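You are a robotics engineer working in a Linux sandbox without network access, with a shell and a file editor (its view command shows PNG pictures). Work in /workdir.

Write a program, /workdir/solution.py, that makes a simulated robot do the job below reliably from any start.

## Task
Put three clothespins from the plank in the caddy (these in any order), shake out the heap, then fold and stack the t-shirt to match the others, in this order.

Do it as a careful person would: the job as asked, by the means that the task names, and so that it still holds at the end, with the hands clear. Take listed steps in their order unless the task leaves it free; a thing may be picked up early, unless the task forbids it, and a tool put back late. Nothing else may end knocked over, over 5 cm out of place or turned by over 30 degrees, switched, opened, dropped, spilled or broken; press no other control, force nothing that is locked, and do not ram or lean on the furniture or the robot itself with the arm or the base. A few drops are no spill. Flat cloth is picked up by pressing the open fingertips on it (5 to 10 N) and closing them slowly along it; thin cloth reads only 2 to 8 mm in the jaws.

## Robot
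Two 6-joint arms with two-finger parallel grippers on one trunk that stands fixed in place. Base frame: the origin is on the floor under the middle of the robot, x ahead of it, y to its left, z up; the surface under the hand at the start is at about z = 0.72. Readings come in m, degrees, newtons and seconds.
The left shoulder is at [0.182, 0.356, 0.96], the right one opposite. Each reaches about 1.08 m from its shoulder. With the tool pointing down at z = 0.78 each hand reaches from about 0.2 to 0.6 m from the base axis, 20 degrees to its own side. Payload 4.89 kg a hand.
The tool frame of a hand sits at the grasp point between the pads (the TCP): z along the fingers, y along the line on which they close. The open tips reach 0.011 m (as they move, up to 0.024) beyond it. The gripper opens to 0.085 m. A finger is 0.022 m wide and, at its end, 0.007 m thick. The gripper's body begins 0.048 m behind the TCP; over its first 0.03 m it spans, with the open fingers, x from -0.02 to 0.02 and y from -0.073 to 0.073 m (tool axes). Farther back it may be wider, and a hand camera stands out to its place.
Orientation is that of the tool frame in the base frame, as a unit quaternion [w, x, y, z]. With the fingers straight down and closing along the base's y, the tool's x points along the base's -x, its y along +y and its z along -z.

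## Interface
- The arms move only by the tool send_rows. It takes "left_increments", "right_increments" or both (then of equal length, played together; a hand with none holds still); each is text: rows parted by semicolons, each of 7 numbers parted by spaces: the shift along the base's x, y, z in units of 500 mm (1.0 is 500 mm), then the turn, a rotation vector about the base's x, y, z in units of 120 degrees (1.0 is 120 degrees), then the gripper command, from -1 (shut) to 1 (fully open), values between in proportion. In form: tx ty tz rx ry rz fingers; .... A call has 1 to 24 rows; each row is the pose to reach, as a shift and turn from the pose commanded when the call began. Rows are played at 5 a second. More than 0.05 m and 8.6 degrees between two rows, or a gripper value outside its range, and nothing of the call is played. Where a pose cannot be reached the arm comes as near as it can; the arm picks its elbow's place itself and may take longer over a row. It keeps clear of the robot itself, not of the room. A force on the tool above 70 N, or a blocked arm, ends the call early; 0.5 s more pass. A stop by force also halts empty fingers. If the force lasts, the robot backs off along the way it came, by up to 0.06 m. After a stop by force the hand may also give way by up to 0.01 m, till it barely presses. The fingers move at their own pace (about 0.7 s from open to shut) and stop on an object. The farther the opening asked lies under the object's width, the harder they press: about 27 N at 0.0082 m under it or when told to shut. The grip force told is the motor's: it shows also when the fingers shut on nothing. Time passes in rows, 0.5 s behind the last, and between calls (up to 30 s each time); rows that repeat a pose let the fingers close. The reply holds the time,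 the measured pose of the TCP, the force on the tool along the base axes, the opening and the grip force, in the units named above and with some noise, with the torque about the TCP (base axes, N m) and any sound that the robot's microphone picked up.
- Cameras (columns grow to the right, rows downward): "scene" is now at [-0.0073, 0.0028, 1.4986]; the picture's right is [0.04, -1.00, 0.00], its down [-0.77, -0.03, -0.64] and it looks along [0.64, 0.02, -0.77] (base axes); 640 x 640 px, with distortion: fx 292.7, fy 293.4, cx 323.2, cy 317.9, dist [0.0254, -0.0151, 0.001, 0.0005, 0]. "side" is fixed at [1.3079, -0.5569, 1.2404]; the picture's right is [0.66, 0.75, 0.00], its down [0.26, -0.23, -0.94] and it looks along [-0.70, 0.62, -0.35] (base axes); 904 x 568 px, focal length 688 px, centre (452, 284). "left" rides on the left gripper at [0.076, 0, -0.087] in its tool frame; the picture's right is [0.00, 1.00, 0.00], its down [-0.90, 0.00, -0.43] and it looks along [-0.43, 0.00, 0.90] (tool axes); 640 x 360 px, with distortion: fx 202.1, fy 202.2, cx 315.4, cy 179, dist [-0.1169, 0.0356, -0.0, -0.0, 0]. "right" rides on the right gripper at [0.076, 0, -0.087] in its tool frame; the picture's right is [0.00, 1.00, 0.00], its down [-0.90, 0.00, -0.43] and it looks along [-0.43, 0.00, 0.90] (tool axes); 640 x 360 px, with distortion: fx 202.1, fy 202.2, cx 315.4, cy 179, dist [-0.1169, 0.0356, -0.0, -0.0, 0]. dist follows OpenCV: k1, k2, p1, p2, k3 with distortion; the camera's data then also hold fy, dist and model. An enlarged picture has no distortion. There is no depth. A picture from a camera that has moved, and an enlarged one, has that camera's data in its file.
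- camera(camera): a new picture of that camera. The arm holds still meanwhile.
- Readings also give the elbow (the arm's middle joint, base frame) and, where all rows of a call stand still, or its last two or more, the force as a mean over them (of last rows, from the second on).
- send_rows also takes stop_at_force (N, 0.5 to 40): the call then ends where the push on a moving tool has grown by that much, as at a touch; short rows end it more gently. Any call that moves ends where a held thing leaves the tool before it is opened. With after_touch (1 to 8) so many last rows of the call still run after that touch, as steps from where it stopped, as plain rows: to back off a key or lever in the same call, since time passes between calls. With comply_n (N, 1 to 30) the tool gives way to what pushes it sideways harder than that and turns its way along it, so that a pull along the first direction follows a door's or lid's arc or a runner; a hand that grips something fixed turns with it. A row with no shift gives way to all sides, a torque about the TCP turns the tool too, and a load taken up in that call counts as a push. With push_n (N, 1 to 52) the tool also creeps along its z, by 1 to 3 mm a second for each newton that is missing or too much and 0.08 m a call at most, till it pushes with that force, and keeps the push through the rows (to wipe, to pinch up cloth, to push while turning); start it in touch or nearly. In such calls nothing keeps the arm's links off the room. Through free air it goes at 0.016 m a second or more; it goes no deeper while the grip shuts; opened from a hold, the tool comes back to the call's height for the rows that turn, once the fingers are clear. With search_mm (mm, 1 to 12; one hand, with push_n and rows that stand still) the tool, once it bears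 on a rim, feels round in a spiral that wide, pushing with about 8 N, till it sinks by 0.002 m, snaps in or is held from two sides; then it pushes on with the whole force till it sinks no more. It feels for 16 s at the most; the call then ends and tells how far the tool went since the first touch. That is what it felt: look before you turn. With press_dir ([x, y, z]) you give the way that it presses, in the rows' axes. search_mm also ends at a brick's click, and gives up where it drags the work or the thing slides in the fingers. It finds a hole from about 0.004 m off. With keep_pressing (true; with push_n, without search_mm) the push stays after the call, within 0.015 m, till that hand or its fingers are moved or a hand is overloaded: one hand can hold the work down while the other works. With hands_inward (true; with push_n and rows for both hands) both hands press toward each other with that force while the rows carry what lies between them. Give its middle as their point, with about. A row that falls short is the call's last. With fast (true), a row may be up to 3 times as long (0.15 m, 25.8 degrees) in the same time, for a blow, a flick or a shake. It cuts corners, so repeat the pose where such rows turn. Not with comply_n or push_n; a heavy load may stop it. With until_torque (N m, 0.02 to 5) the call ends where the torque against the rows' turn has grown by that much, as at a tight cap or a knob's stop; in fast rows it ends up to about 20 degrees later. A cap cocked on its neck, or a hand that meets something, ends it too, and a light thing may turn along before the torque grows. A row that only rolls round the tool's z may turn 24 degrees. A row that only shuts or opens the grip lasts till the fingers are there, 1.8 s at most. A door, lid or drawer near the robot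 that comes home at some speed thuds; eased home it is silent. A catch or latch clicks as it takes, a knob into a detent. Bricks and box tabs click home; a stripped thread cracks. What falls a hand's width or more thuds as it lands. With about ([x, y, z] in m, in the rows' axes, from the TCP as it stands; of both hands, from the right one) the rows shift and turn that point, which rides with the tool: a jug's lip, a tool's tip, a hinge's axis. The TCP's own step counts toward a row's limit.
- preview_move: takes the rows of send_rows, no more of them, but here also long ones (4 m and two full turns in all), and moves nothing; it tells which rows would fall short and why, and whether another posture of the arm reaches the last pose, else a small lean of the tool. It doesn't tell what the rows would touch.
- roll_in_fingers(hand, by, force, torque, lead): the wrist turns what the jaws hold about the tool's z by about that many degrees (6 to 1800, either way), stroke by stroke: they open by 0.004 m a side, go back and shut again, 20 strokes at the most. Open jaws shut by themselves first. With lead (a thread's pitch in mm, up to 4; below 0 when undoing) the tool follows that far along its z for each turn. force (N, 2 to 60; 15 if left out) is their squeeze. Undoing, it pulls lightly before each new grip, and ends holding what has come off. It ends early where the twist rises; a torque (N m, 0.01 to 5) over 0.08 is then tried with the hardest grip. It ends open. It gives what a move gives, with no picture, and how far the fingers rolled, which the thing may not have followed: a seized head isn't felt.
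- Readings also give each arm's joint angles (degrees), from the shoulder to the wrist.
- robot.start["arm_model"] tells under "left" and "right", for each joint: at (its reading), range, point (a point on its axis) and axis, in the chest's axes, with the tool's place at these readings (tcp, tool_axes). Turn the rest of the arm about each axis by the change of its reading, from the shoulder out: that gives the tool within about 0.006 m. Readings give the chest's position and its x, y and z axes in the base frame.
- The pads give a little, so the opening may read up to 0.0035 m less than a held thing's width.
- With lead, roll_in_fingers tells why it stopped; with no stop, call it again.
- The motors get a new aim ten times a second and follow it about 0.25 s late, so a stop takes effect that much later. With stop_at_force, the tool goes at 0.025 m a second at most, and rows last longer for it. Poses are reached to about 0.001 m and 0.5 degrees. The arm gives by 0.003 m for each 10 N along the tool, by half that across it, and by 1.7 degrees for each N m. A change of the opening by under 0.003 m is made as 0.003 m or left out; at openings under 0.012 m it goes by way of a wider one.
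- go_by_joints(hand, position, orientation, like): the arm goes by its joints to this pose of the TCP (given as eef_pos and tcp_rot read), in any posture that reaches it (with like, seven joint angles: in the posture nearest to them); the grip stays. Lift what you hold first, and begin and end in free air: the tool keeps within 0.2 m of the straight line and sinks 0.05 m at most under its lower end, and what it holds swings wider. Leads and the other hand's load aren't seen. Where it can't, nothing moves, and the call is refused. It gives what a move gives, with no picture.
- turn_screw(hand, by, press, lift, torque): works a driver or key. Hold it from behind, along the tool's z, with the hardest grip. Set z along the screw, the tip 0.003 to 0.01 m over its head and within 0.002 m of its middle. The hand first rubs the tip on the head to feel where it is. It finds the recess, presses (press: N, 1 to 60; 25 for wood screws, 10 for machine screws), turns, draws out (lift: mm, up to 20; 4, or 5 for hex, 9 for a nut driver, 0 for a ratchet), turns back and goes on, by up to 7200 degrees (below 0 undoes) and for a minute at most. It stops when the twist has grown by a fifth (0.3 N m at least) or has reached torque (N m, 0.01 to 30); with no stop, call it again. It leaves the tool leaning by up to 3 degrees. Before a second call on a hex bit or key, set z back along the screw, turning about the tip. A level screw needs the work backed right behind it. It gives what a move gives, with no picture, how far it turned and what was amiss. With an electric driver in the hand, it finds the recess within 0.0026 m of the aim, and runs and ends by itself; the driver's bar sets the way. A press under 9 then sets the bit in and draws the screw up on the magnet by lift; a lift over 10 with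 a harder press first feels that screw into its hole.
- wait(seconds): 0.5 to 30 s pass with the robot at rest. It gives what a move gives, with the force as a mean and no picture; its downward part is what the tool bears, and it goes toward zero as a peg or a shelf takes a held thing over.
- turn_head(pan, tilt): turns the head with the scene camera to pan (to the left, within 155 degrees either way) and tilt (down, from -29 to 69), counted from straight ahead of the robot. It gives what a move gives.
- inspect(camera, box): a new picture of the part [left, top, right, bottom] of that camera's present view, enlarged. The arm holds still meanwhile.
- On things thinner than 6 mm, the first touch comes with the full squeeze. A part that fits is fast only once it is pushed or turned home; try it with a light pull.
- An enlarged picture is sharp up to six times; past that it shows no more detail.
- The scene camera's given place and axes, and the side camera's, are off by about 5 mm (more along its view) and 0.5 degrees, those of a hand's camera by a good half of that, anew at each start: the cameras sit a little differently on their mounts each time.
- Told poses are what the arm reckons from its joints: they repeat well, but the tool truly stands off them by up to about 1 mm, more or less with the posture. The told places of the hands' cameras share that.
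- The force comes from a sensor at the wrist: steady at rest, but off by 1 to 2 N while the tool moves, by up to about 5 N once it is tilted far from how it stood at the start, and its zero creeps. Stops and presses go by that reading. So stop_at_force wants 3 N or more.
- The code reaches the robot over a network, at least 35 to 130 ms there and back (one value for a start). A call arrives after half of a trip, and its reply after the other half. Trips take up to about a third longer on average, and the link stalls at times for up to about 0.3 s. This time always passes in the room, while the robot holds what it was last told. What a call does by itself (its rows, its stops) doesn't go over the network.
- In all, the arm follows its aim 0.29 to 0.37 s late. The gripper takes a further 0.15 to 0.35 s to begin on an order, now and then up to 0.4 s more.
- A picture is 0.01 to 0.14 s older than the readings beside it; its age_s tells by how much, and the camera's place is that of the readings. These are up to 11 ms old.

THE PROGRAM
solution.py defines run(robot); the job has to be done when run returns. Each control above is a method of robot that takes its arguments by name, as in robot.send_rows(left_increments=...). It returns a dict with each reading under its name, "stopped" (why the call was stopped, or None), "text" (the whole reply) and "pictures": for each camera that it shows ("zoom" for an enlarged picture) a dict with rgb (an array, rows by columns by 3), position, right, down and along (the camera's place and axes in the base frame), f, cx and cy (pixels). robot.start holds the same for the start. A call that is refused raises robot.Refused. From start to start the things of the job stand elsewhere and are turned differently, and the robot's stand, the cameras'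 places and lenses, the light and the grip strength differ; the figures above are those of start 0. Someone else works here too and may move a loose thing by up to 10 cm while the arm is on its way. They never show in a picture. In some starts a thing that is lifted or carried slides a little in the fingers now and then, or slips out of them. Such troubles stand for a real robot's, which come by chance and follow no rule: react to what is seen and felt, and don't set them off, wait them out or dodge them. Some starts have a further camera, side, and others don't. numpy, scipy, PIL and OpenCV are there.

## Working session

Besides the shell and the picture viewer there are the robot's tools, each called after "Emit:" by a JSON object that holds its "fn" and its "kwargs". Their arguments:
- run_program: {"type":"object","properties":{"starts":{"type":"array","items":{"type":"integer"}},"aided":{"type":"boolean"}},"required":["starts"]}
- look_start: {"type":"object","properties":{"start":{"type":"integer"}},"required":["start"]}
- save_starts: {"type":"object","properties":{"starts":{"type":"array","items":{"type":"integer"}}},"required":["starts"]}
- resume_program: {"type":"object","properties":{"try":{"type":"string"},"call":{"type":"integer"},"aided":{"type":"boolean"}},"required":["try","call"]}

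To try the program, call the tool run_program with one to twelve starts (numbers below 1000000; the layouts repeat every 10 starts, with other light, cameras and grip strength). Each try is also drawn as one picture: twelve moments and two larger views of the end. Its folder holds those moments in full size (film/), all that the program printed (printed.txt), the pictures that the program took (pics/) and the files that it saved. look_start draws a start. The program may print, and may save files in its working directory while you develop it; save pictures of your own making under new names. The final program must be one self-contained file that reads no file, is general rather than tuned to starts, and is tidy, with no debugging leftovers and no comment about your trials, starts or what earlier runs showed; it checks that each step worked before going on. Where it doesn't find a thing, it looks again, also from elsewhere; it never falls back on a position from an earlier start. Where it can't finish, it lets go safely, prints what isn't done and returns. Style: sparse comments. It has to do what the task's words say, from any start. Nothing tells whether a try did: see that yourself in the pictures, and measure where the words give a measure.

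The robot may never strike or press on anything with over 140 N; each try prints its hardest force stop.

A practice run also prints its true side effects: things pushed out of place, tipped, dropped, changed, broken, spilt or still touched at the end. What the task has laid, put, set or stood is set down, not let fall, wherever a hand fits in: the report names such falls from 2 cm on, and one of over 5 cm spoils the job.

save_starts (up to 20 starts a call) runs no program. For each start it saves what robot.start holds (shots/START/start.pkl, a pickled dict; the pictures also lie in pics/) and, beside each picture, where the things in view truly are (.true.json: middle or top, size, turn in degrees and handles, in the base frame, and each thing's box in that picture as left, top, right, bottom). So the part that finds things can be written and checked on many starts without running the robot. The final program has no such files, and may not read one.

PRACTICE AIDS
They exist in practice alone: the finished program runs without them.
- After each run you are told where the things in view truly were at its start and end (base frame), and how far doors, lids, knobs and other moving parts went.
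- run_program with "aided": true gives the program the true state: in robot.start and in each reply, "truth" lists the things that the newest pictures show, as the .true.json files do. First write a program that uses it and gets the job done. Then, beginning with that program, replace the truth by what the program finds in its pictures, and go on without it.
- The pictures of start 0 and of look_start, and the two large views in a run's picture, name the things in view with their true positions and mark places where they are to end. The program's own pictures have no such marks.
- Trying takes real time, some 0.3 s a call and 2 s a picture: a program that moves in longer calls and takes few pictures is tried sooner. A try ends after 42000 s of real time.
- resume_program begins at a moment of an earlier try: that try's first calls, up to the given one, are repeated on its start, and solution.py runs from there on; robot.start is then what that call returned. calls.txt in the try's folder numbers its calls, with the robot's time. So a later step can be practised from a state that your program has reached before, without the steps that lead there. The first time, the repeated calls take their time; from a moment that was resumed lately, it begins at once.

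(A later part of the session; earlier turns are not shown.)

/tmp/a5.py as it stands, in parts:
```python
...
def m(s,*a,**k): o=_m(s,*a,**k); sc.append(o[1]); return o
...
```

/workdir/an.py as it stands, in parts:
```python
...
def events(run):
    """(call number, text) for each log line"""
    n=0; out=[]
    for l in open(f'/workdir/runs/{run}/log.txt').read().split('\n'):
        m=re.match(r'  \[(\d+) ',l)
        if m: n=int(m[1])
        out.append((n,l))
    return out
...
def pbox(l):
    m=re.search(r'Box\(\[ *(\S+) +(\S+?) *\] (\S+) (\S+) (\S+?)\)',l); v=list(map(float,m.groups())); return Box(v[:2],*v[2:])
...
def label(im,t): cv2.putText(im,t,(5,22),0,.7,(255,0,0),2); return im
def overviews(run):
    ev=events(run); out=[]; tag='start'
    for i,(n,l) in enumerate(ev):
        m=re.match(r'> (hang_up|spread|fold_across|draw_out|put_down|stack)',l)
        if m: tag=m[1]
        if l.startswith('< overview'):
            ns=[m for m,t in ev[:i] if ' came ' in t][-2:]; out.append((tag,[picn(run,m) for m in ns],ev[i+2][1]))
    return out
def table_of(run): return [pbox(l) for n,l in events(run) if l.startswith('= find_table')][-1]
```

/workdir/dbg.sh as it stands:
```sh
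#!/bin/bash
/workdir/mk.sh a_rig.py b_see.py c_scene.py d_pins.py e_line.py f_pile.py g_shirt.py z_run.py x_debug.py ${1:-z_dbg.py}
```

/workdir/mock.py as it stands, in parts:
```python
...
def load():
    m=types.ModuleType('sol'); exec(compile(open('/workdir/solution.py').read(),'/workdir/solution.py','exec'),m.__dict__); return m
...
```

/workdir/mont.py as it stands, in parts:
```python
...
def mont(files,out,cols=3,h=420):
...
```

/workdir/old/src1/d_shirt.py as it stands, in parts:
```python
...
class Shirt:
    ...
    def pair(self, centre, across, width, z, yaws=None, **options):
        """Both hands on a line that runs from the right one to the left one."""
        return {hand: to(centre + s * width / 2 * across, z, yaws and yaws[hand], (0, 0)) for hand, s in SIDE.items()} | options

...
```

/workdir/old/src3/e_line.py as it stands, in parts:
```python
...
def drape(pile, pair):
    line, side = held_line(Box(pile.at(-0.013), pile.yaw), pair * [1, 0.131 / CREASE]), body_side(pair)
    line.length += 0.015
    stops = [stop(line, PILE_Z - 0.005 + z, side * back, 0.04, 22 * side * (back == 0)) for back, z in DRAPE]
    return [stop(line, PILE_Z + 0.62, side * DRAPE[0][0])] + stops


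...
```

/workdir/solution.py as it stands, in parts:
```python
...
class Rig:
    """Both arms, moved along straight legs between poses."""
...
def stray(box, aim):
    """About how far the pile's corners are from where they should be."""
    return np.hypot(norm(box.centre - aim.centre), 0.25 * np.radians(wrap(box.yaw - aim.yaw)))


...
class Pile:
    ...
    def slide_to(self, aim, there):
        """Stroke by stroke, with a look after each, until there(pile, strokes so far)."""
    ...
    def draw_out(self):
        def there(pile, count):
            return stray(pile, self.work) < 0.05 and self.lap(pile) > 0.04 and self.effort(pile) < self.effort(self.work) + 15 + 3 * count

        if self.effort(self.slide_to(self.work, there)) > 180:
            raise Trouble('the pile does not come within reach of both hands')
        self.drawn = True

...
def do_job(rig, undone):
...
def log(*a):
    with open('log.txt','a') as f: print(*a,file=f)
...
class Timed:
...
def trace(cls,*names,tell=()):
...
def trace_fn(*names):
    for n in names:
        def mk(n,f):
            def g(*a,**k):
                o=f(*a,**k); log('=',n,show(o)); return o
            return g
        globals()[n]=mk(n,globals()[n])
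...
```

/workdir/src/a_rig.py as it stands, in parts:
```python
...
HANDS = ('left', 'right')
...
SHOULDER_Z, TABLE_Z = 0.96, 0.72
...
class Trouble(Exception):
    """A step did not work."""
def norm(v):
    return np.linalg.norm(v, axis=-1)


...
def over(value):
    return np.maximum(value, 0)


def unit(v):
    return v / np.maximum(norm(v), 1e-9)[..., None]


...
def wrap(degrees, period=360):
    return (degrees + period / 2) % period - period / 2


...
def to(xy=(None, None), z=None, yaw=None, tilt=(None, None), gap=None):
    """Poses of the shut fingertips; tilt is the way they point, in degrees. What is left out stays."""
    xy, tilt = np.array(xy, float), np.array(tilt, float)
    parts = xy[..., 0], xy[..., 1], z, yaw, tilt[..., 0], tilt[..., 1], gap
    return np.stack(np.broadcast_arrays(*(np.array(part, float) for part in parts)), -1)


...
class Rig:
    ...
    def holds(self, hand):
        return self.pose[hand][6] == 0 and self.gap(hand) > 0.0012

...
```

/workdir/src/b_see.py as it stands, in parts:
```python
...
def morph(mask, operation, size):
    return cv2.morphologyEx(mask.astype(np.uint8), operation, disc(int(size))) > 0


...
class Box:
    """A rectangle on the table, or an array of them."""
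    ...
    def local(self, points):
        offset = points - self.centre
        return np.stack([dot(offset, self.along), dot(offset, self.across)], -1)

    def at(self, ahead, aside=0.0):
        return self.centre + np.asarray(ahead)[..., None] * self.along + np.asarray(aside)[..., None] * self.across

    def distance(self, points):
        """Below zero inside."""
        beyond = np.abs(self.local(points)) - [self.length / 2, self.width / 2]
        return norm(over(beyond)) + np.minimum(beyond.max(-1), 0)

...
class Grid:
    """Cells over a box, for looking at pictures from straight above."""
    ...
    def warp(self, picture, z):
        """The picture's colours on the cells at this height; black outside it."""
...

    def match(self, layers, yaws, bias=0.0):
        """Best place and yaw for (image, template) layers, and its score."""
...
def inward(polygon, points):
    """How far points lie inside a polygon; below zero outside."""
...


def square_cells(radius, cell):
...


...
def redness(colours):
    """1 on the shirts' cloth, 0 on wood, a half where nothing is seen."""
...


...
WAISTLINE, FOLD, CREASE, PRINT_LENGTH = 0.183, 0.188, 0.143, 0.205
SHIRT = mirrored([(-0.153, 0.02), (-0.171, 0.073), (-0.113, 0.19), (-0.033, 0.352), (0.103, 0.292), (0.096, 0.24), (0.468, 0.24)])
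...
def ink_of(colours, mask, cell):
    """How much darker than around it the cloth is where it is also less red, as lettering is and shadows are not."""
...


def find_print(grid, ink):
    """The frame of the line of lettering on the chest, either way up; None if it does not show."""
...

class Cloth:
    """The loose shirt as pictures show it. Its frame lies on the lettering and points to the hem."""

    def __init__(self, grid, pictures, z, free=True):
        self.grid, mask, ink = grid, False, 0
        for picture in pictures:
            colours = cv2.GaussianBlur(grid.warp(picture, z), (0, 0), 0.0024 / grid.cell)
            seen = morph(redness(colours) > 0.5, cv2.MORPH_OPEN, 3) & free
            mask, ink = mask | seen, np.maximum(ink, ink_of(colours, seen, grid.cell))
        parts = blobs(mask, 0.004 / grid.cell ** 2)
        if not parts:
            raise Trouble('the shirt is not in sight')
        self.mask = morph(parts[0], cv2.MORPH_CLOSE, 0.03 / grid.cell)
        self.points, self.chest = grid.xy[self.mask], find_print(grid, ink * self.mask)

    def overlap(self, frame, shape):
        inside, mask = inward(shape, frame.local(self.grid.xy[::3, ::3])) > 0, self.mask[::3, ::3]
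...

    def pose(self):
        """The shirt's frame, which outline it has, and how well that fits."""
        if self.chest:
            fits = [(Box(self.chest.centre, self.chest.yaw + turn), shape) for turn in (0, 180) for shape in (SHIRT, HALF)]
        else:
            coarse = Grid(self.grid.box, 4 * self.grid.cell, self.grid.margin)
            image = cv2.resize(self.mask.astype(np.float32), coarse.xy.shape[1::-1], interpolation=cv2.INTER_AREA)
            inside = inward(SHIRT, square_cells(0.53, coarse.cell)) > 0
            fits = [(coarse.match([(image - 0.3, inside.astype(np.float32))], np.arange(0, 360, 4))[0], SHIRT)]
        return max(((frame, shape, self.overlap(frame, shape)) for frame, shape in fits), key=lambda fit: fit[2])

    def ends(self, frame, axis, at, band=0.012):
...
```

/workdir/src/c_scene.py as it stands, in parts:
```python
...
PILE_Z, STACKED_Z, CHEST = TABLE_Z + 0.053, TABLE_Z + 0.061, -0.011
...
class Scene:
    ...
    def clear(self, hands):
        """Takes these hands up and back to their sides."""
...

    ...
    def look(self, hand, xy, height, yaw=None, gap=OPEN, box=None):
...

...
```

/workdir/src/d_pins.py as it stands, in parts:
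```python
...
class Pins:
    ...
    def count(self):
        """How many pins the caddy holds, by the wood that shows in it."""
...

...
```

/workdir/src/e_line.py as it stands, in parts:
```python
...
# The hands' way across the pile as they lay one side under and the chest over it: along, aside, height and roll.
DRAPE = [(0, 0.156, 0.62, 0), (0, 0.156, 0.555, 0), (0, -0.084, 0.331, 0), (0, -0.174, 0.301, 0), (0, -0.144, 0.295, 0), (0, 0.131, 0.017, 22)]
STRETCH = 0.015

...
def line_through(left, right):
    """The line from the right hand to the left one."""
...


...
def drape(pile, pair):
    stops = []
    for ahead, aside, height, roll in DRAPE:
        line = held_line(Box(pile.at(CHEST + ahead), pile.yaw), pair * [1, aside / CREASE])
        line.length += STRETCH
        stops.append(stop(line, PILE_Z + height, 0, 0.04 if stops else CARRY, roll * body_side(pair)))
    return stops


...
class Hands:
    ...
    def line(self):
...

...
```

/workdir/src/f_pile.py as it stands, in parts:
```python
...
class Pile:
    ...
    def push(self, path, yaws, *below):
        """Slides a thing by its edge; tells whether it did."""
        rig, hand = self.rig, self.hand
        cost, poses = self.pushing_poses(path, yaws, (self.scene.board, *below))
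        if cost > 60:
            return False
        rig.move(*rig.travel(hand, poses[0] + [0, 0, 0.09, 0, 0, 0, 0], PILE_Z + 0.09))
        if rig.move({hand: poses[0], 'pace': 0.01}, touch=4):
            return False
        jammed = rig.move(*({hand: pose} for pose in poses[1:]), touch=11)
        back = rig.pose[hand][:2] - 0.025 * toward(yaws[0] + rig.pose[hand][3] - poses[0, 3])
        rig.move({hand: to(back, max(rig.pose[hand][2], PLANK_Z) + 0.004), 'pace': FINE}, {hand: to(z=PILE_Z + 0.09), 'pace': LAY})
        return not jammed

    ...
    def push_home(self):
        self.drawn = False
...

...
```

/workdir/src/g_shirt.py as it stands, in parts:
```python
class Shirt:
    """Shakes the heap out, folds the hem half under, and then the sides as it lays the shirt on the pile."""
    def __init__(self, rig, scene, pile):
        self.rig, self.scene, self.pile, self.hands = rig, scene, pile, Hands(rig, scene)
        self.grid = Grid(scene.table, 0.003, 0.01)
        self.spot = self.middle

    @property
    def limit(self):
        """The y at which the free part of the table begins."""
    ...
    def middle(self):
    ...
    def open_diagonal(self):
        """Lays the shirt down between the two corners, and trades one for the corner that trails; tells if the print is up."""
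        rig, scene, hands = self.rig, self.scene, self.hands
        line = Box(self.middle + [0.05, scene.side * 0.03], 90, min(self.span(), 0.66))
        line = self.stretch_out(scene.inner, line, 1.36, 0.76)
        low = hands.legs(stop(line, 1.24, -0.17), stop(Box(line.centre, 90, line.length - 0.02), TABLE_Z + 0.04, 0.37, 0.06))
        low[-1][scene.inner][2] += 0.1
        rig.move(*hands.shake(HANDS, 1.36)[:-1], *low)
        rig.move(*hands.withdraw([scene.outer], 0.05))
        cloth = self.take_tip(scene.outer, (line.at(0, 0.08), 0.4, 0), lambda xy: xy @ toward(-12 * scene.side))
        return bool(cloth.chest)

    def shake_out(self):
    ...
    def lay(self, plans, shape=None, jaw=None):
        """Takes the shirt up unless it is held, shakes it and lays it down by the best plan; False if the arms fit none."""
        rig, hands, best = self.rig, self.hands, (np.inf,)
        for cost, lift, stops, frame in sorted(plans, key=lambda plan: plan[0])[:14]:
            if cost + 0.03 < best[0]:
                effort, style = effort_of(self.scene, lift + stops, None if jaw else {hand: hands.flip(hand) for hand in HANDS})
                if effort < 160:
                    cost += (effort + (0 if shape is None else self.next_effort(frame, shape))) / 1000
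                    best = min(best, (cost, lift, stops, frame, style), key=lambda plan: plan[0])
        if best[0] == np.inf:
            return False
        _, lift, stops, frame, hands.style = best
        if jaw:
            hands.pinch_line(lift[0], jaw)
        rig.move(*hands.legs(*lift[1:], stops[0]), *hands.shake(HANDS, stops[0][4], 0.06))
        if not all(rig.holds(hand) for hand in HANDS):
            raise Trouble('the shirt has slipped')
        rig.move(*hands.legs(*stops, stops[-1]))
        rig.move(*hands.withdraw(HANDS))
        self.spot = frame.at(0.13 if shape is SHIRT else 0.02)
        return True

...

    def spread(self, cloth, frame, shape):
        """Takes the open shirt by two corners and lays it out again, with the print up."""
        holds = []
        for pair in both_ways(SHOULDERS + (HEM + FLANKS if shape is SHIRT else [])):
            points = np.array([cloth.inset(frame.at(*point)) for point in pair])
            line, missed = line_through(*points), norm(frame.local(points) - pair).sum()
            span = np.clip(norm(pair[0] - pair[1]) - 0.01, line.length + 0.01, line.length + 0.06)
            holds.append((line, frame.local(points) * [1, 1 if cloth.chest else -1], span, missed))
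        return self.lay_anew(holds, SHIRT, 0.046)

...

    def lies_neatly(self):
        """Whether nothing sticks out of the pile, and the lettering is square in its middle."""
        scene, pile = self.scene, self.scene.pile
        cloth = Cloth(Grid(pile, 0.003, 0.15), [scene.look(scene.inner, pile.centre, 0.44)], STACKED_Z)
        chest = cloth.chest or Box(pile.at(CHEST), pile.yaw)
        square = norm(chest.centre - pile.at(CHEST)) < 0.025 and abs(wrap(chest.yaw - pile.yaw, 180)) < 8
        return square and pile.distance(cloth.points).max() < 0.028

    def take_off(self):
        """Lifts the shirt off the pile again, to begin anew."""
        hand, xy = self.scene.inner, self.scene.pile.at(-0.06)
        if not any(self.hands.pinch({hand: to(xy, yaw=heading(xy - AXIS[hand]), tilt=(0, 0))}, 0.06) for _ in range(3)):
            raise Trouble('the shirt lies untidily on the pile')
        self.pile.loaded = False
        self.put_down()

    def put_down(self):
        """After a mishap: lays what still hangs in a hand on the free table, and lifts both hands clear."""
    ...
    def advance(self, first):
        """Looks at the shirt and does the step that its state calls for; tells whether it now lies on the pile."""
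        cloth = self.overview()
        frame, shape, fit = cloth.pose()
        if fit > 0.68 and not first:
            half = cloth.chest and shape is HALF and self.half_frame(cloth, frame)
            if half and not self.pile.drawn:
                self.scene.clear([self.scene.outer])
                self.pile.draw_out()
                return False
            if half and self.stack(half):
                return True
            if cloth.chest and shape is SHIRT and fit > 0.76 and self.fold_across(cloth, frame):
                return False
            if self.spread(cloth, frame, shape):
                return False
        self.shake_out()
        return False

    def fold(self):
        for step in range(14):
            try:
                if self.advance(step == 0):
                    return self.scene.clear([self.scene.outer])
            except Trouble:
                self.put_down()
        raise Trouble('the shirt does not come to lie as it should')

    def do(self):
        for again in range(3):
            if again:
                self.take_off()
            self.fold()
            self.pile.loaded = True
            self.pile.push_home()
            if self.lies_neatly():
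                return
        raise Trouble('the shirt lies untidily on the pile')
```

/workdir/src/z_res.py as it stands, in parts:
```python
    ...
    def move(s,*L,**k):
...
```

```bash
cd /workdir && python - <<'E'
def sub(p,a,b):
    s=open(p).read(); assert s.count(a)==1,(p,a,s.count(a)); open(p,'w').write(s.replace(a,b))
sub('src/e_line.py',"""DRAPE = [(0, 0.156, 0.62, 0), (0, 0.156, 0.555, 0), (0, -0.084, 0.331, 0), (0, -0.174, 0.301, 0), (0, -0.144, 0.295, 0), (0, 0.131, 0.017, 22)]
STRETCH = 0.015""","""DRAPE = [(-0.008, 0.143, 0.62, 0), (-0.008, 0.143, 0.555, 0), (-0.008, -0.097, 0.331, 0), (-0.008, -0.187, 0.301, 0),
         (-0.008, -0.157, 0.295, 0), (0, 0.117, 0.017, 22)]""")
sub('src/e_line.py',"line.length += STRETCH","line.length += 0.015")
# ink, wrinkles, pose prior
sub('src/b_see.py',"""        self.points, self.chest = grid.xy[self.mask], find_print(grid, ink * self.mask)
""","""        self.points, self.chest = grid.xy[self.mask], find_print(grid, ink * self.mask)
        self.face_up = bool(self.chest) or ink[self.mask].sum() * grid.cell ** 2 > 0.0005
""")
sub('src/b_see.py',"""    def pose(self):
        \"\"\"The shirt's frame, which outline it has, and how well that fits.\"\"\"""","""    def pose(self, yaw):
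        \"\"\"The shirt's frame, which outline it has, and how well that fits; in doubt it has about this yaw.\"\"\"""")
sub('src/b_see.py',"""            inside = inward(SHIRT, square_cells(0.53, coarse.cell)) > 0
            fits = [(coarse.match([(image - 0.3, inside.astype(np.float32))], np.arange(0, 360, 4))[0], SHIRT)]
        return max(((frame, shape, self.overlap(frame, shape)) for frame, shape in fits), key=lambda fit: fit[2])
""","""            layers = [(image - 0.3, np.float32(inward(SHIRT, square_cells(0.53, coarse.cell)) > 0))]
            fits = [(coarse.match(layers, yaw + np.arange(-turn, turn + 1, 4))[0], SHIRT) for turn in (20, 180)]
        fits = [(frame, shape, self.overlap(frame, shape)) for frame, shape in fits]
        return max(fits, key=lambda fit: fit[2] + 0.06 * (abs(wrap(fit[0].yaw - yaw)) < 21))
""")
sub('src/b_see.py',"""class Cloth:""","""def wrinkles(picture, chest, z):
    \"\"\"The area of sharp shadows on a folded shirt, apart from its collar and its two lines of lettering.\"\"\"
    grid = Grid(Box(chest.centre, chest.yaw, 0.38, 0.3), 0.002)
    red = cv2.GaussianBlur(grid.warp(picture, z)[..., 0], (0, 0), 1.2)
    shadow = red < 0.88 * (cv2.medianBlur(red.astype(np.uint8), 25) + 1.0)
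    plain = (Box(chest.at(0.025), chest.yaw, 0.27, 0.244).distance(grid.xy) < 0) & (norm(grid.xy - chest.at(-0.165)) > 0.11)
    for ahead, height in ((0, 0.044), (0.052, 0.028)):
        plain &= Box(chest.at(ahead), chest.yaw, height, PRINT_LENGTH + 0.02).distance(grid.xy) > 0
    return (shadow & plain).sum() * grid.cell ** 2


class Cloth:""")
g='src/g_shirt.py'
sub(g,"""        self.spot = self.middle

    @property
    def limit""","""        self.spot, self.yaw, self.let_go, self.steps_left = self.middle, 0.0, np.zeros((2, 2)), 17

    @property
    def limit""")
sub(g,"        return bool(cloth.chest)\n","        return cloth.face_up\n")
sub(g,"""        self.spot = frame.at(0.13 if shape is SHIRT else 0.02)
""","""        self.spot, self.yaw = frame.at(0.13 if shape is SHIRT else 0.02), frame.yaw
        self.let_go = np.array([rig.pose[hand][:2] for hand in HANDS])
""")
sub(g,"""        \"\"\"Takes the open shirt by two corners and lays it out again, with the print up.\"\"\"""",
"""        \"\"\"Lays the open shirt out again with the print up; best by its hem, and not by the bunched corners last held.\"\"\"""")
sub(g,"""            line, missed = line_through(*points), norm(frame.local(points) - pair).sum()
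            span = np.clip(norm(pair[0] - pair[1]) - 0.01, line.length + 0.01, line.length + 0.06)
            holds.append((line, frame.local(points) * [1, 1 if cloth.chest else -1], span, missed))
""","""            line, bunched = line_through(*points), norm(points[:, None] - self.let_go).min(1) < 0.15
            span = np.clip(norm(pair[0] - pair[1]) - 0.01, line.length + 0.01, line.length + 0.06)
            cost = norm(frame.local(points) - pair).sum() + 0.2 * bunched.sum() + 0.3 * (pair[:, 0].min() < FOLD)
            holds.append((line, frame.local(points) * [1, 1 if cloth.face_up else -1], span, cost))
""")
s=open(g).read(); a=s.index("    def lies_neatly"); b=s.index("    def take_off")
s=s[:a]+'''    def lies_neatly(self):
        """Whether the shirt is smooth, nothing sticks out of the pile, and the lettering is square in its middle."""
        scene, pile, top = self.scene, self.scene.pile, PILE_Z + 0.02
        picture, grid = scene.look(scene.inner, pile.centre, 0.44), Grid(pile, 0.003, 0.1)
        cloth = Cloth(grid, [picture], top, scene.table.distance(grid.xy) < 0)
        if not cloth.chest:
            return False
        chest = Box(cloth.chest.centre, pile.yaw + wrap(cloth.chest.yaw - pile.yaw, 180))
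        square = norm(chest.centre - pile.at(CHEST)) < 0.028 and abs(chest.yaw - pile.yaw) < 8
        return square and pile.distance(cloth.points).max() < 0.03 and wrinkles(picture, chest, top) < 5e-5

'''+s[b:]
a=s.index("    def fold(self):")
s=s[:a]+'''    def fold(self):
        for step in range(self.steps_left):
            self.steps_left -= 1
            try:
                if self.advance(step == 0):
                    return self.scene.clear([self.scene.outer])
            except Trouble:
                self.put_down()
        raise Trouble('the shirt does not come to lie as it should')

    def do(self):
        while True:
            self.fold()
            self.pile.loaded = True
            neat = self.lies_neatly()
            self.pile.push_home()
            if neat:
                return
            if self.steps_left < 8:
                raise Trouble('the shirt lies untidily on the pile')
            self.take_off()


'''
s=s.replace("cloth.pose()","cloth.pose(self.yaw)")
open(g,'w').write(s)
f='src/f_pile.py'
sub(f,"""        jammed = rig.move(*({hand: pose} for pose in poses[1:]), touch=11)
""","""        jammed = rig.move(*({hand: pose} for pose in poses[1:]), touch=6.5)
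        if jammed:
            # A fold underneath may hook on the board's edge; rising fingers lift it over.
            way, (*xy, z) = unit(poses[-1, :2] - poses[1, :2]), rig.pose[hand][:3]
            rest = poses[(poses[:, :2] - xy) @ way > 0.01] + [0, 0, 0.008, 0, 0, 0, 0]
            jammed = rig.move({hand: to(xy + 0.007 * way, z + 0.008), 'rows': 3}, *({hand: pose} for pose in rest), touch=9)
""")
E
cat > /tmp/t5.py <<'E'
exec(open('/workdir/an.py').read())
import pickle
for k,p,c,yaw in pickle.load(open('/tmp/stacks.pkl','rb')):
    B=Box(c,yaw,.354,.278); cl=Cloth(Grid(B,.003,.1),[p],.793)
    if not cl.chest: print(k,'none'); continue
    ch=Box(cl.chest.centre,B.yaw+wrap(cl.chest.yaw-B.yaw,180)); print(k,'wr %.1f'%(wrinkles(p,ch,.793)*1e5),'off %.3f'%norm(ch.centre-B.at(CHEST)),'out %.3f'%B.distance(cl.points).max())
for k,j,yaw in (('102',2,152),('107',6,213),('107',7,20),('107',8,197),('102',4,150),('102',3,200),('104',5,180)):
    run='023_start'+k; T=table_of(run); g=Grid(T,.003,.01); tag,ps,line=overviews(run)[j]
    home=[pbox(l) for n,l in events(run) if l.startswith('< see_pile')][0]
    c=Cloth(g,ps,TABLE_Z+.006,home.distance(g.xy)>.04); F,sh,fit=c.pose(yaw); print(k,j,yaw,'->',F.yaw,'%.3f'%fit,c.face_up,'was',line[:60],line[-8:])
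E
python /tmp/t5.py
```

```text
100 wr 0.0 off 0.017 out 0.021
101 none
101 wr 0.0 off 0.029 out 0.021
102 wr 0.0 off 0.022 out 0.027
103 wr 0.0 off 0.023 out 0.024
103 wr 0.0 off 0.025 out 0.019
104 wr 0.0 off 0.020 out 0.024
105 wr 4.0 off 0.027 out 0.032
106 wr 0.0 off 0.028 out 0.019
107 wr 7.2 off 0.031 out 0.033
107 wr 19.6 off 0.026 out 0.024
108 wr 0.0 off 0.021 out 0.023
109 wr 35.2 off 0.036 out 0.030
109 wr 9.2 off 0.037 out 0.033
13 wr 0.0 off 0.013 out 0.045
16 wr 0.0 off 0.015 out 0.018
3 wr 0.0 off 0.007 out 0.032
4 wr 0.0 off 0.010 out 0.023
5 wr 0.0 off 0.014 out 0.100
6 wr 0.0 off 0.019 out 0.027
7 wr 0.0 off 0.020 out 0.015
9 wr 0.0 off 0.015 out 0.026
r24 wr 0.0 off 0.022 out 0.021
102 2 152 -> 148.0 0.745 True was < pose (Box([ 0.532 -0.348] 64.0 0.000 0.000), arr(14, 2), 0 , 0.735)
107 6 213 -> 213.0 0.722 True was < pose (Box([ 0.808 -0.206] 212.0 0.000 0.000), arr(14, 2),  , 0.724)
107 7 20 -> 20.0 0.718 True was < pose (Box([ 0.472 -0.29 ] 20.0 0.000 0.000), arr(14, 2), 0 , 0.718)
107 8 197 -> 197.0 0.719 True was < pose (Box([ 0.52  -0.326] 20.0 0.000 0.000), arr(14, 2), 0 , 0.723)
102 4 150 -> 146.0 0.658 True was < pose (Box([ 0.724 -0.036] 240.0 0.000 0.000), arr(14, 2),  , 0.658)
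102 3 200 -> 196.0 0.711 False was < pose (Box([ 0.748 -0.552] 112.0 0.000 0.000), arr(14, 2),  , 0.730)
104 5 180 -> 176.0 0.768 True was < pose (Box([ 0.779 -0.01 ] 176.0 0.000 0.000), arr(14, 2),  , 0.768)
```

```bash
cd /workdir && cat > /tmp/t6.py <<'E'
exec(open('/workdir/an.py').read())
ims=[]
for k,j in (('102',1),('102',2),('107',5),('107',6),('107',7),('107',8),('102',4),('102',3),('104',5),('102',5),('102',6),('100',5)):
    run='023_start'+k; T=table_of(run); g=Grid(T,.003,.01); tag,ps,line=overviews(run)[j]
    home=[pbox(l) for n,l in events(run) if l.startswith('< see_pile')][0]; free=home.distance(g.xy)>.04
    c=Cloth(g,ps,TABLE_Z+.006,free); out=[]
    for p in ps:
        col=cv2.GaussianBlur(g.warp(p,TABLE_Z+.006),(0,0),.8); seen=morph(redness(col)>.5,cv2.MORPH_OPEN,3)&free; ink=ink_of(col,seen,.003)*c.mask; out.append(int(ink.sum()))
        im=col.astype(np.uint8)[...,::-1].copy(); im[ink>0]=(255,0,0); ims.append(label(im[::-1,::-1].copy(),'%s.%d %d'%(k,j,out[-1])))
mont(ims,'v/m.jpg',4,280)
E
python /tmp/t6.py
```

```text
(no output)
```

View /workdir/v/m.jpg

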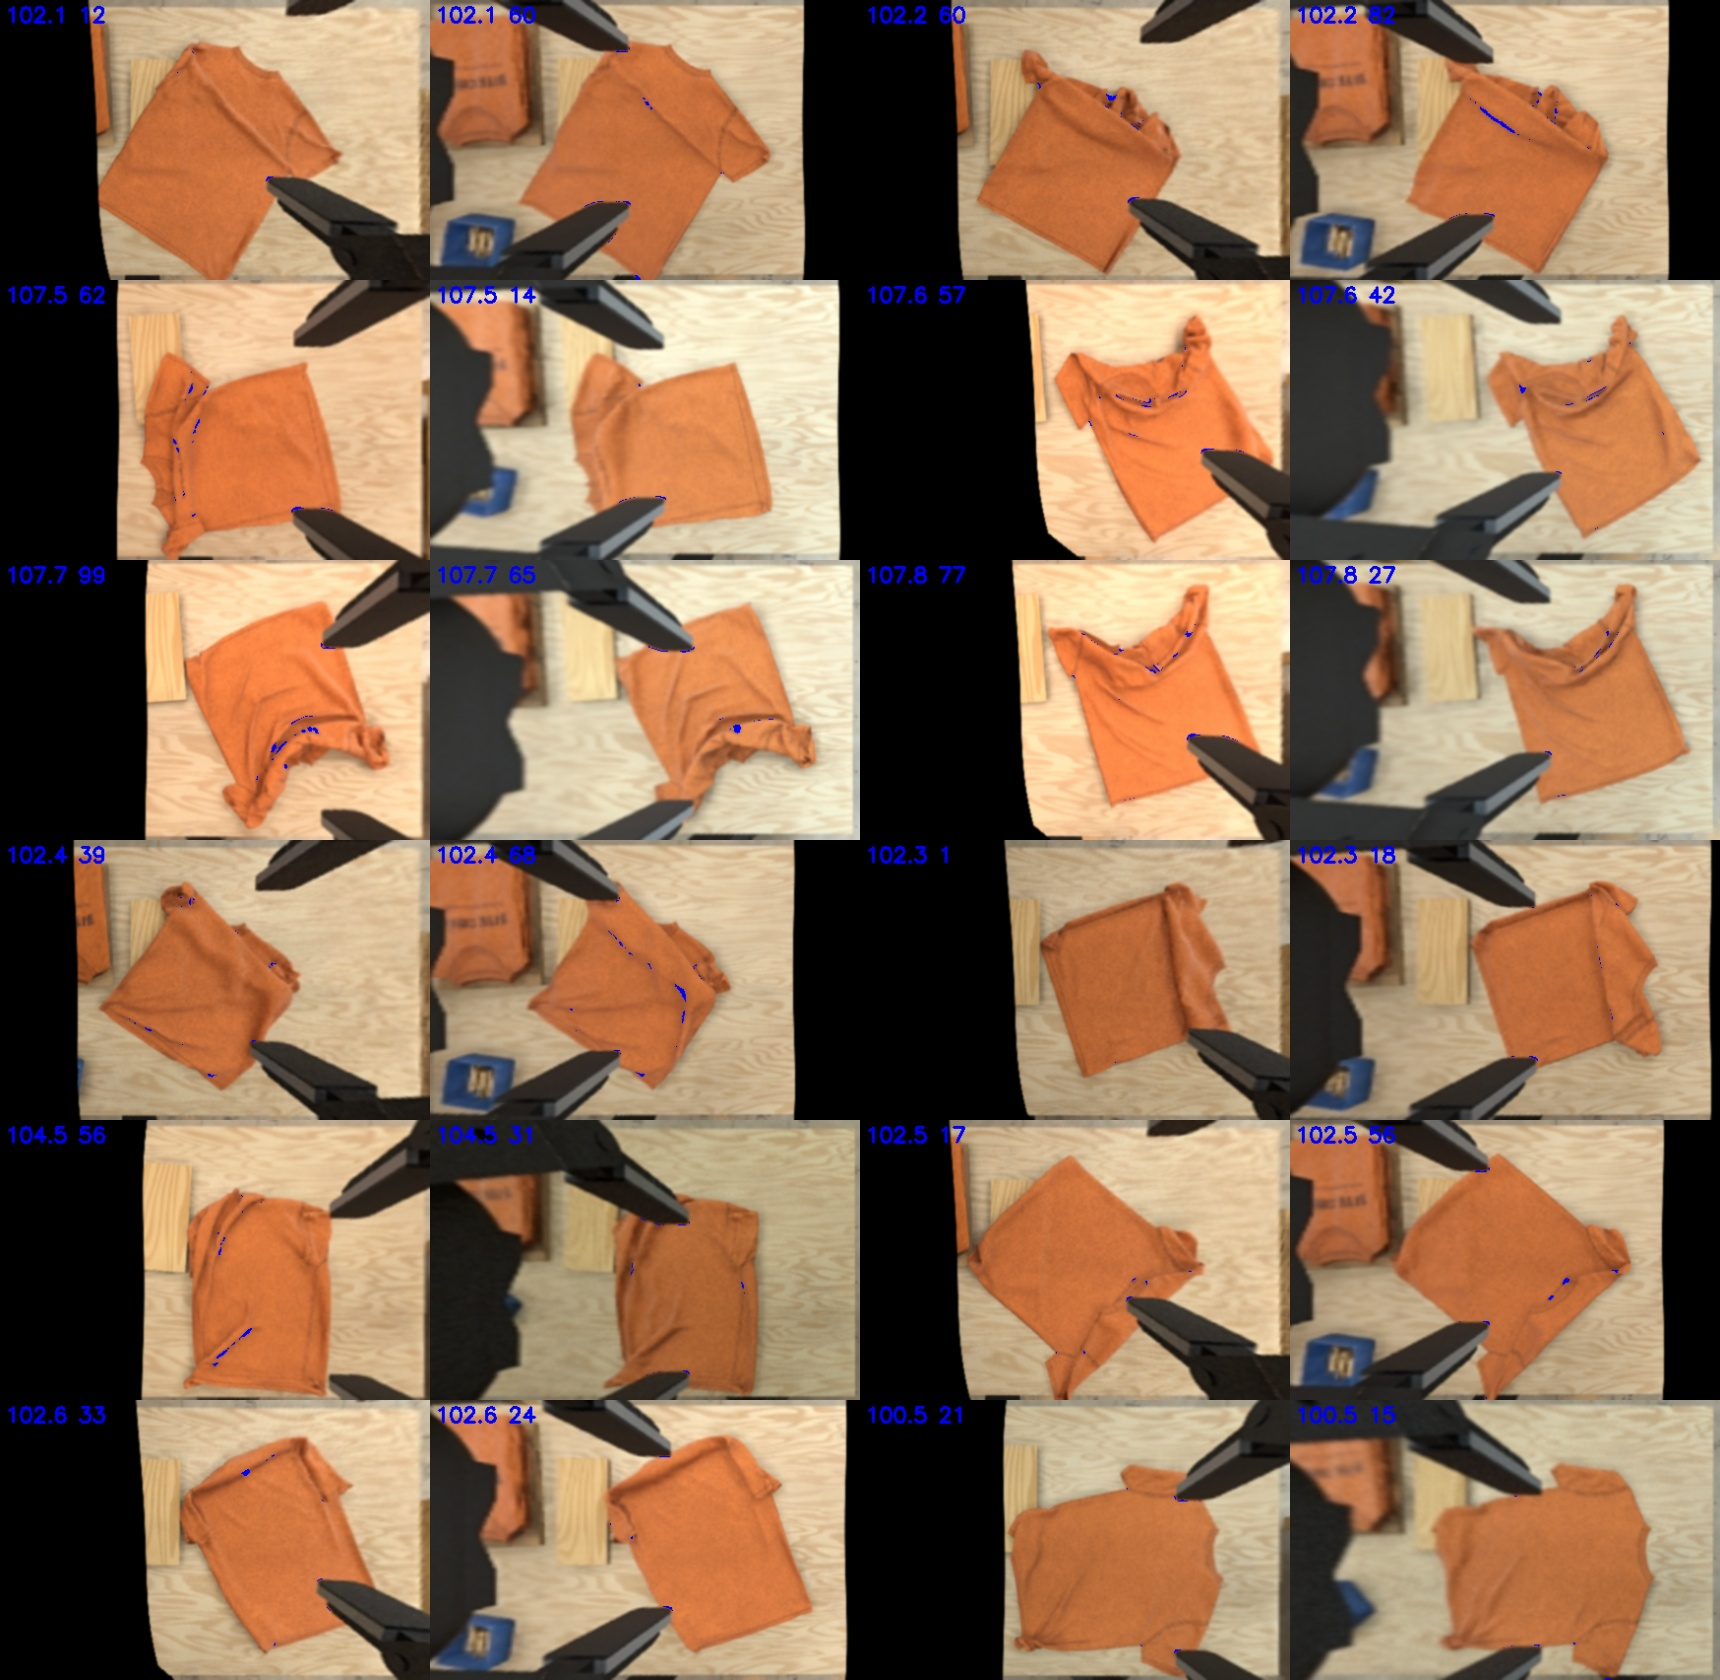

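```bash
cd /workdir && python - <<'E'
def sub(p,a,b):
    s=open(p).read(); assert s.count(a)==1,(p,a,s.count(a)); open(p,'w').write(s.replace(a,b))
sub('src/b_see.py',"""        self.face_up = bool(self.chest) or ink[self.mask].sum() * grid.cell ** 2 > 0.0005
""","""        self.inked = ink[self.mask].sum() * grid.cell ** 2
""")
g='src/g_shirt.py'
sub(g,"return cloth.face_up","return cloth.inked > 0.0006")
sub(g,"def spread(self, cloth, frame, shape):","def spread(self, cloth, frame, shape, face_up):")
sub(g,"1 if cloth.face_up else -1","1 if face_up else -1")
sub(g,"if self.spread(cloth, frame, shape):","if self.spread(cloth, frame, shape, bool(cloth.chest) or fit < 0.76):")
E
cat > src/z_hook.py <<'E'
STACKED_Z=PILE_Z-.012
def run(robot):
    robot=Timed(robot); trace_fn('find_plank'); trace(Scene,'see_pile'); trace(Pile,'work_place','stroke','draw_out','push_home','straighten_plank')
    def T(s):
        for t in robot.truth:
            if 'folded' in t['name'] or 'plank' in t['name'] or 'board' in t['name']: log('   truth',t['name'],t.get('centre'),t.get('yaw'),t.get('foot_top_z'))
    def do(s):
        P=s.pile; S=s.scene; P.draw_out(); P.loaded=True; T(s)
        mid=Box(P.home.at(-.04,0)+[0,S.side*.125],P.home.yaw)
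        P.slide_to(mid,lambda p,c:stray(p,mid)<.025+.002*c); T(s); log('MID'); P.push_home(); T(s)
    Shirt.do=do
    try:
        und=[]; do_job(Rig(robot),und); print(und)
    except Exception as e: log(traceback.format_exc()); print(repr(e))
    print('time',robot.t,'calls',robot.n)
E
./dbg.sh z_hook.py; python -m pyflakes solution.py | head
```

```text
python3.13: No module named pyflakes
```

Emit:
{"fn": "run_program", "kwargs": {"starts": [58,68,78,88,50,54,55,53], "aided": true}}

```text
start 58: the program ran to its end; ended at 339 s after 167 calls; force stops 0; side effects: none; picture: runs/025_start58/film.png
truly, at the start (base frame, m): clothespin middle [1.018, 0.379, 0.729], turned -94.0 degrees; peg tub top [0.458, 0.45, 0.724], turned -15.0 degrees; clothespin middle [0.862, 0.458, 0.742], turned 105.0 degrees; clothespin middle [0.888, 0.24, 0.728], turned -157.0 degrees; orange t-shirt middle [0.693, -0.237, 0.764], its own corners (two of the hem, then the upper outer ends) [[0.788, -0.236, 0.724], [0.681, -0.256, 0.722], [0.783, -0.115, 0.732], [0.757, -0.302, 0.721]], the middle of its top edge [0.586, -0.198, 0.724], 12% lying open; caddy middle [0.458, 0.45, 0.742], turned -15.0 degrees
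truly, at the end (base frame, m): clothespin middle [0.423, 0.449, 0.732], turned -107.0 degrees; peg tub top [0.45, 0.444, 0.724], turned -17.0 degrees; clothespin middle [0.486, 0.431, 0.733], turned 73.0 degrees; clothespin middle [0.453, 0.441, 0.732], turned -107.0 degrees; orange t-shirt middle [0.693, -0.237, 0.764], its own corners (two of the hem, then the upper outer ends) [[0.788, -0.236, 0.724], [0.681, -0.256, 0.722], [0.783, -0.115, 0.732], [0.757, -0.302, 0.721]], the middle of its top edge [0.586, -0.198, 0.724], 12% lying open
[]
time 339.0 calls 167

start 68: the program ran to its end; ended at 348 s after 172 calls; force stops 0; side effects: none; picture: runs/025_start68/film.png
truly, at the start (base frame, m): clothespin middle [1.018, 0.379, 0.729], turned -94.0 degrees; peg tub top [0.458, 0.45, 0.724], turned -15.0 degrees; clothespin middle [0.862, 0.458, 0.742], turned 105.0 degrees; clothespin middle [0.888, 0.24, 0.728], turned -157.0 degrees; orange t-shirt middle [0.693, -0.237, 0.764], its own corners (two of the hem, then the upper outer ends) [[0.788, -0.236, 0.724], [0.681, -0.256, 0.722], [0.783, -0.115, 0.732], [0.757, -0.302, 0.721]], the middle of its top edge [0.586, -0.198, 0.724], 12% lying open; caddy middle [0.458, 0.45, 0.742], turned -15.0 degrees; plank middle [0.834, 0.417, 0.727], turned 84.0 degrees
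truly, at the end (base frame, m): clothespin middle [0.425, 0.449, 0.732], turned -105.0 degrees; peg tub top [0.458, 0.445, 0.724], turned -15.0 degrees; clothespin middle [0.488, 0.447, 0.732], turned -104.0 degrees; clothespin middle [0.459, 0.454, 0.733], turned 75.0 degrees; orange t-shirt middle [0.693, -0.237, 0.764], its own corners (two of the hem, then the upper outer ends) [[0.788, -0.236, 0.724], [0.681, -0.256, 0.722], [0.783, -0.115, 0.732], [0.757, -0.302, 0.721]], the middle of its top edge [0.586, -0.198, 0.724], 12% lying open
[]
time 347.5 calls 172

start 78: the program ran to its end; ended at 324 s after 155 calls; force stops 0; side effects: none; picture: runs/025_start78/film.png
truly, at the start (base frame, m): clothespin middle [1.018, 0.379, 0.729], turned -94.0 degrees; peg tub top [0.458, 0.45, 0.724], turned -15.0 degrees; clothespin middle [0.862, 0.458, 0.742], turned 105.0 degrees; clothespin middle [0.888, 0.24, 0.728], turned -157.0 degrees; orange t-shirt middle [0.693, -0.237, 0.764], its own corners (two of the hem, then the upper outer ends) [[0.788, -0.236, 0.724], [0.681, -0.256, 0.722], [0.783, -0.115, 0.732], [0.757, -0.302, 0.721]], the middle of its top edge [0.586, -0.198, 0.724], 12% lying open; caddy middle [0.458, 0.45, 0.742], turned -15.0 degrees; plank middle [0.834, 0.417, 0.727], turned 84.0 degrees
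truly, at the end (base frame, m): clothespin middle [0.423, 0.451, 0.732], turned -108.0 degrees; peg tub top [0.45, 0.444, 0.724], turned -15.0 degrees; clothespin middle [0.482, 0.441, 0.733], turned 76.0 degrees; clothespin middle [0.453, 0.444, 0.732], turned -106.0 degrees; orange t-shirt middle [0.693, -0.237, 0.764], its own corners (two of the hem, then the upper outer ends) [[0.788, -0.236, 0.724], [0.681, -0.256, 0.722], [0.783, -0.115, 0.732], [0.757, -0.302, 0.721]], the middle of its top edge [0.586, -0.198, 0.724], 12% lying open
[]
time 323.5 calls 155

start 88: the program ran to its end; ended at 10 s after 12 calls; force stops 0; side effects: none; picture: runs/025_start88/film.png
truly, at the start (base frame, m): clothespin middle [1.018, 0.379, 0.729], turned -94.0 degrees; peg tub top [0.458, 0.45, 0.724], turned -15.0 degrees; clothespin middle [0.862, 0.458, 0.742], turned 105.0 degrees; clothespin middle [0.888, 0.24, 0.728], turned -157.0 degrees; orange t-shirt middle [0.693, -0.237, 0.764], its own corners (two of the hem, then the upper outer ends) [[0.788, -0.236, 0.724], [0.681, -0.256, 0.722], [0.783, -0.115, 0.732], [0.757, -0.302, 0.721]], the middle of its top edge [0.586, -0.198, 0.724], 12% lying open; caddy middle [0.458, 0.45, 0.742], turned -15.0 degrees; plank middle [0.834, 0.417, 0.727], turned 84.0 degrees
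truly, at the end (base frame, m): clothespin middle [1.018, 0.379, 0.729], turned -94.0 degrees; peg tub top [0.458, 0.45, 0.724], turned -15.0 degrees; clothespin middle [0.862, 0.458, 0.742], turned 105.0 degrees; clothespin middle [0.888, 0.24, 0.728], turned -157.0 degrees; orange t-shirt middle [0.693, -0.237, 0.764], its own corners (two of the hem, then the upper outer ends) [[0.788, -0.236, 0.724], [0.681, -0.256, 0.722], [0.783, -0.115, 0.732], [0.757, -0.302, 0.721]], the middle of its top edge [0.586, -0.198, 0.724], 12% lying open
Trouble('the table, pile, plank and caddy are not all in sight')
time 10.1 calls 12

start 50: the program ran to its end; ended at 375 s after 178 calls; force stops 0; side effects: none; picture: runs/025_start50/film.png
truly, at the start (base frame, m): clothespin middle [0.734, 0.301, 0.728], turned -76.0 degrees; peg tub top [0.521, 0.262, 0.724], turned -140.0 degrees; clothespin middle [0.834, 0.469, 0.742], turned -104.0 degrees; clothespin middle [0.934, 0.444, 0.742], turned 33.0 degrees; orange t-shirt middle [0.668, -0.204, 0.764], its own corners (two of the hem, then the upper outer ends) [[0.751, -0.159, 0.724], [0.666, -0.226, 0.722], [0.692, -0.054, 0.732], [0.755, -0.232, 0.721]], the middle of its top edge [0.554, -0.218, 0.724], 12% lying open; caddy middle [0.521, 0.262, 0.742], turned -140.0 degrees; plank middle [0.855, 0.42, 0.727], turned 90.0 degrees
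truly, at the end (base frame, m): clothespin middle [0.5, 0.281, 0.732], turned 40.0 degrees; peg tub top [0.517, 0.259, 0.724], turned -140.0 degrees; clothespin middle [0.54, 0.234, 0.732], turned -140.0 degrees; clothespin middle [0.518, 0.256, 0.732], turned 40.0 degrees; orange t-shirt middle [0.668, -0.204, 0.764], its own corners (two of the hem, then the upper outer ends) [[0.751, -0.159, 0.724], [0.666, -0.226, 0.722], [0.692, -0.054, 0.732], [0.755, -0.232, 0.721]], the middle of its top edge [0.554, -0.218, 0.724], 12% lying open
[]
time 375.1 calls 178

start 54: the program ran to its end; ended at 342 s after 164 calls; force stops 0; side effects: none; picture: runs/025_start54/film.png
truly, at the start (base frame, m): clothespin middle [0.657, 0.379, 0.728], turned 98.0 degrees; peg tub top [0.762, 0.198, 0.734], turned 64.0 degrees; clothespin middle [1.083, 0.337, 0.728], turned 11.0 degrees; clothespin middle [0.89, 0.293, 0.742], turned 86.0 degrees; orange t-shirt middle [0.687, -0.353, 0.764], its own corners (two of the hem, then the upper outer ends) [[0.781, -0.362, 0.724], [0.673, -0.37, 0.722], [0.789, -0.241, 0.732], [0.743, -0.424, 0.721]], the middle of its top edge [0.584, -0.302, 0.724], 12% lying open; caddy middle [0.762, 0.195, 0.753], turned 64.0 degrees; plank middle [0.86, 0.295, 0.727], turned 86.0 degrees; folded orange t-shirt middle [0.925, 0.583, 0.763], turned 91.0 degrees
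truly, at the end (base frame, m): clothespin middle [0.735, 0.203, 0.743], turned -117.0 degrees; peg tub top [0.76, 0.19, 0.734], turned 65.0 degrees; clothespin middle [0.787, 0.172, 0.74], turned 67.0 degrees; clothespin middle [0.763, 0.192, 0.742], turned 64.0 degrees; orange t-shirt middle [0.687, -0.353, 0.764], its own corners (two of the hem, then the upper outer ends) [[0.781, -0.362, 0.724], [0.673, -0.37, 0.722], [0.789, -0.241, 0.732], [0.743, -0.424, 0.721]], the middle of its top edge [0.584, -0.302, 0.724], 12% lying open
[]
time 342.3 calls 164

start 55: the program ran to its end; ended at 349 s after 160 calls; force stops 0; side effects: none; picture: runs/025_start55/film.png
truly, at the start (base frame, m): clothespin middle [1.087, 0.194, 0.728], turned 175.0 degrees; peg tub top [0.701, 0.302, 0.737], turned 126.0 degrees; clothespin middle [0.873, 0.238, 0.728], turned -36.0 degrees; clothespin middle [0.88, 0.38, 0.742], turned 89.0 degrees; orange t-shirt middle [0.586, -0.268, 0.764], its own corners (two of the hem, then the upper outer ends) [[0.679, -0.284, 0.724], [0.571, -0.284, 0.722], [0.697, -0.164, 0.732], [0.637, -0.344, 0.721]], the middle of its top edge [0.487, -0.209, 0.724], 12% lying open; caddy middle [0.701, 0.299, 0.755], turned 126.0 degrees
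truly, at the end (base frame, m): clothespin middle [0.678, 0.322, 0.748], turned 32.0 degrees; peg tub top [0.699, 0.305, 0.737], turned 123.0 degrees; clothespin middle [0.713, 0.276, 0.741], turned -148.0 degrees; clothespin middle [0.7, 0.299, 0.745], turned 32.0 degrees; orange t-shirt middle [0.586, -0.268, 0.764], its own corners (two of the hem, then the upper outer ends) [[0.679, -0.284, 0.724], [0.571, -0.284, 0.722], [0.697, -0.164, 0.732], [0.637, -0.344, 0.721]], the middle of its top edge [0.487, -0.209, 0.724], 12% lying open
[]
time 348.9 calls 160

start 53: the program ran to its end; ended at 334 s after 157 calls; force stops 0; side effects: none; picture: runs/025_start53/film.png
truly, at the start (base frame, m): clothespin middle [0.579, -0.501, 0.742], turned 66.0 degrees; peg tub top [0.655, -0.36, 0.724], turned -108.0 degrees; clothespin middle [0.528, -0.391, 0.728], turned 105.0 degrees; clothespin middle [0.716, -0.582, 0.739], turned -31.0 degrees; orange t-shirt middle [0.785, 0.112, 0.764], its own corners (two of the hem, then the upper outer ends) [[0.697, 0.078, 0.724], [0.789, 0.134, 0.722], [0.744, -0.034, 0.732], [0.702, 0.15, 0.721]], the middle of its top edge [0.9, 0.113, 0.724], 12% lying open; plank middle [0.545, -0.52, 0.727], turned -90.0 degrees; caddy middle [0.655, -0.36, 0.742], turned -108.0 degrees
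truly, at the end (base frame, m): clothespin middle [0.646, -0.38, 0.732], turned 162.0 degrees; peg tub top [0.657, -0.351, 0.724], turned -108.0 degrees; clothespin middle [0.665, -0.32, 0.732], turned -18.0 degrees; clothespin middle [0.652, -0.348, 0.732], turned 162.0 degrees; orange t-shirt middle [0.785, 0.112, 0.764], its own corners (two of the hem, then the upper outer ends) [[0.697, 0.078, 0.724], [0.789, 0.134, 0.722], [0.744, -0.034, 0.732], [0.702, 0.15, 0.721]], the middle of its top edge [0.9, 0.113, 0.724], 12% lying open
[]
time 333.6 calls 157
```

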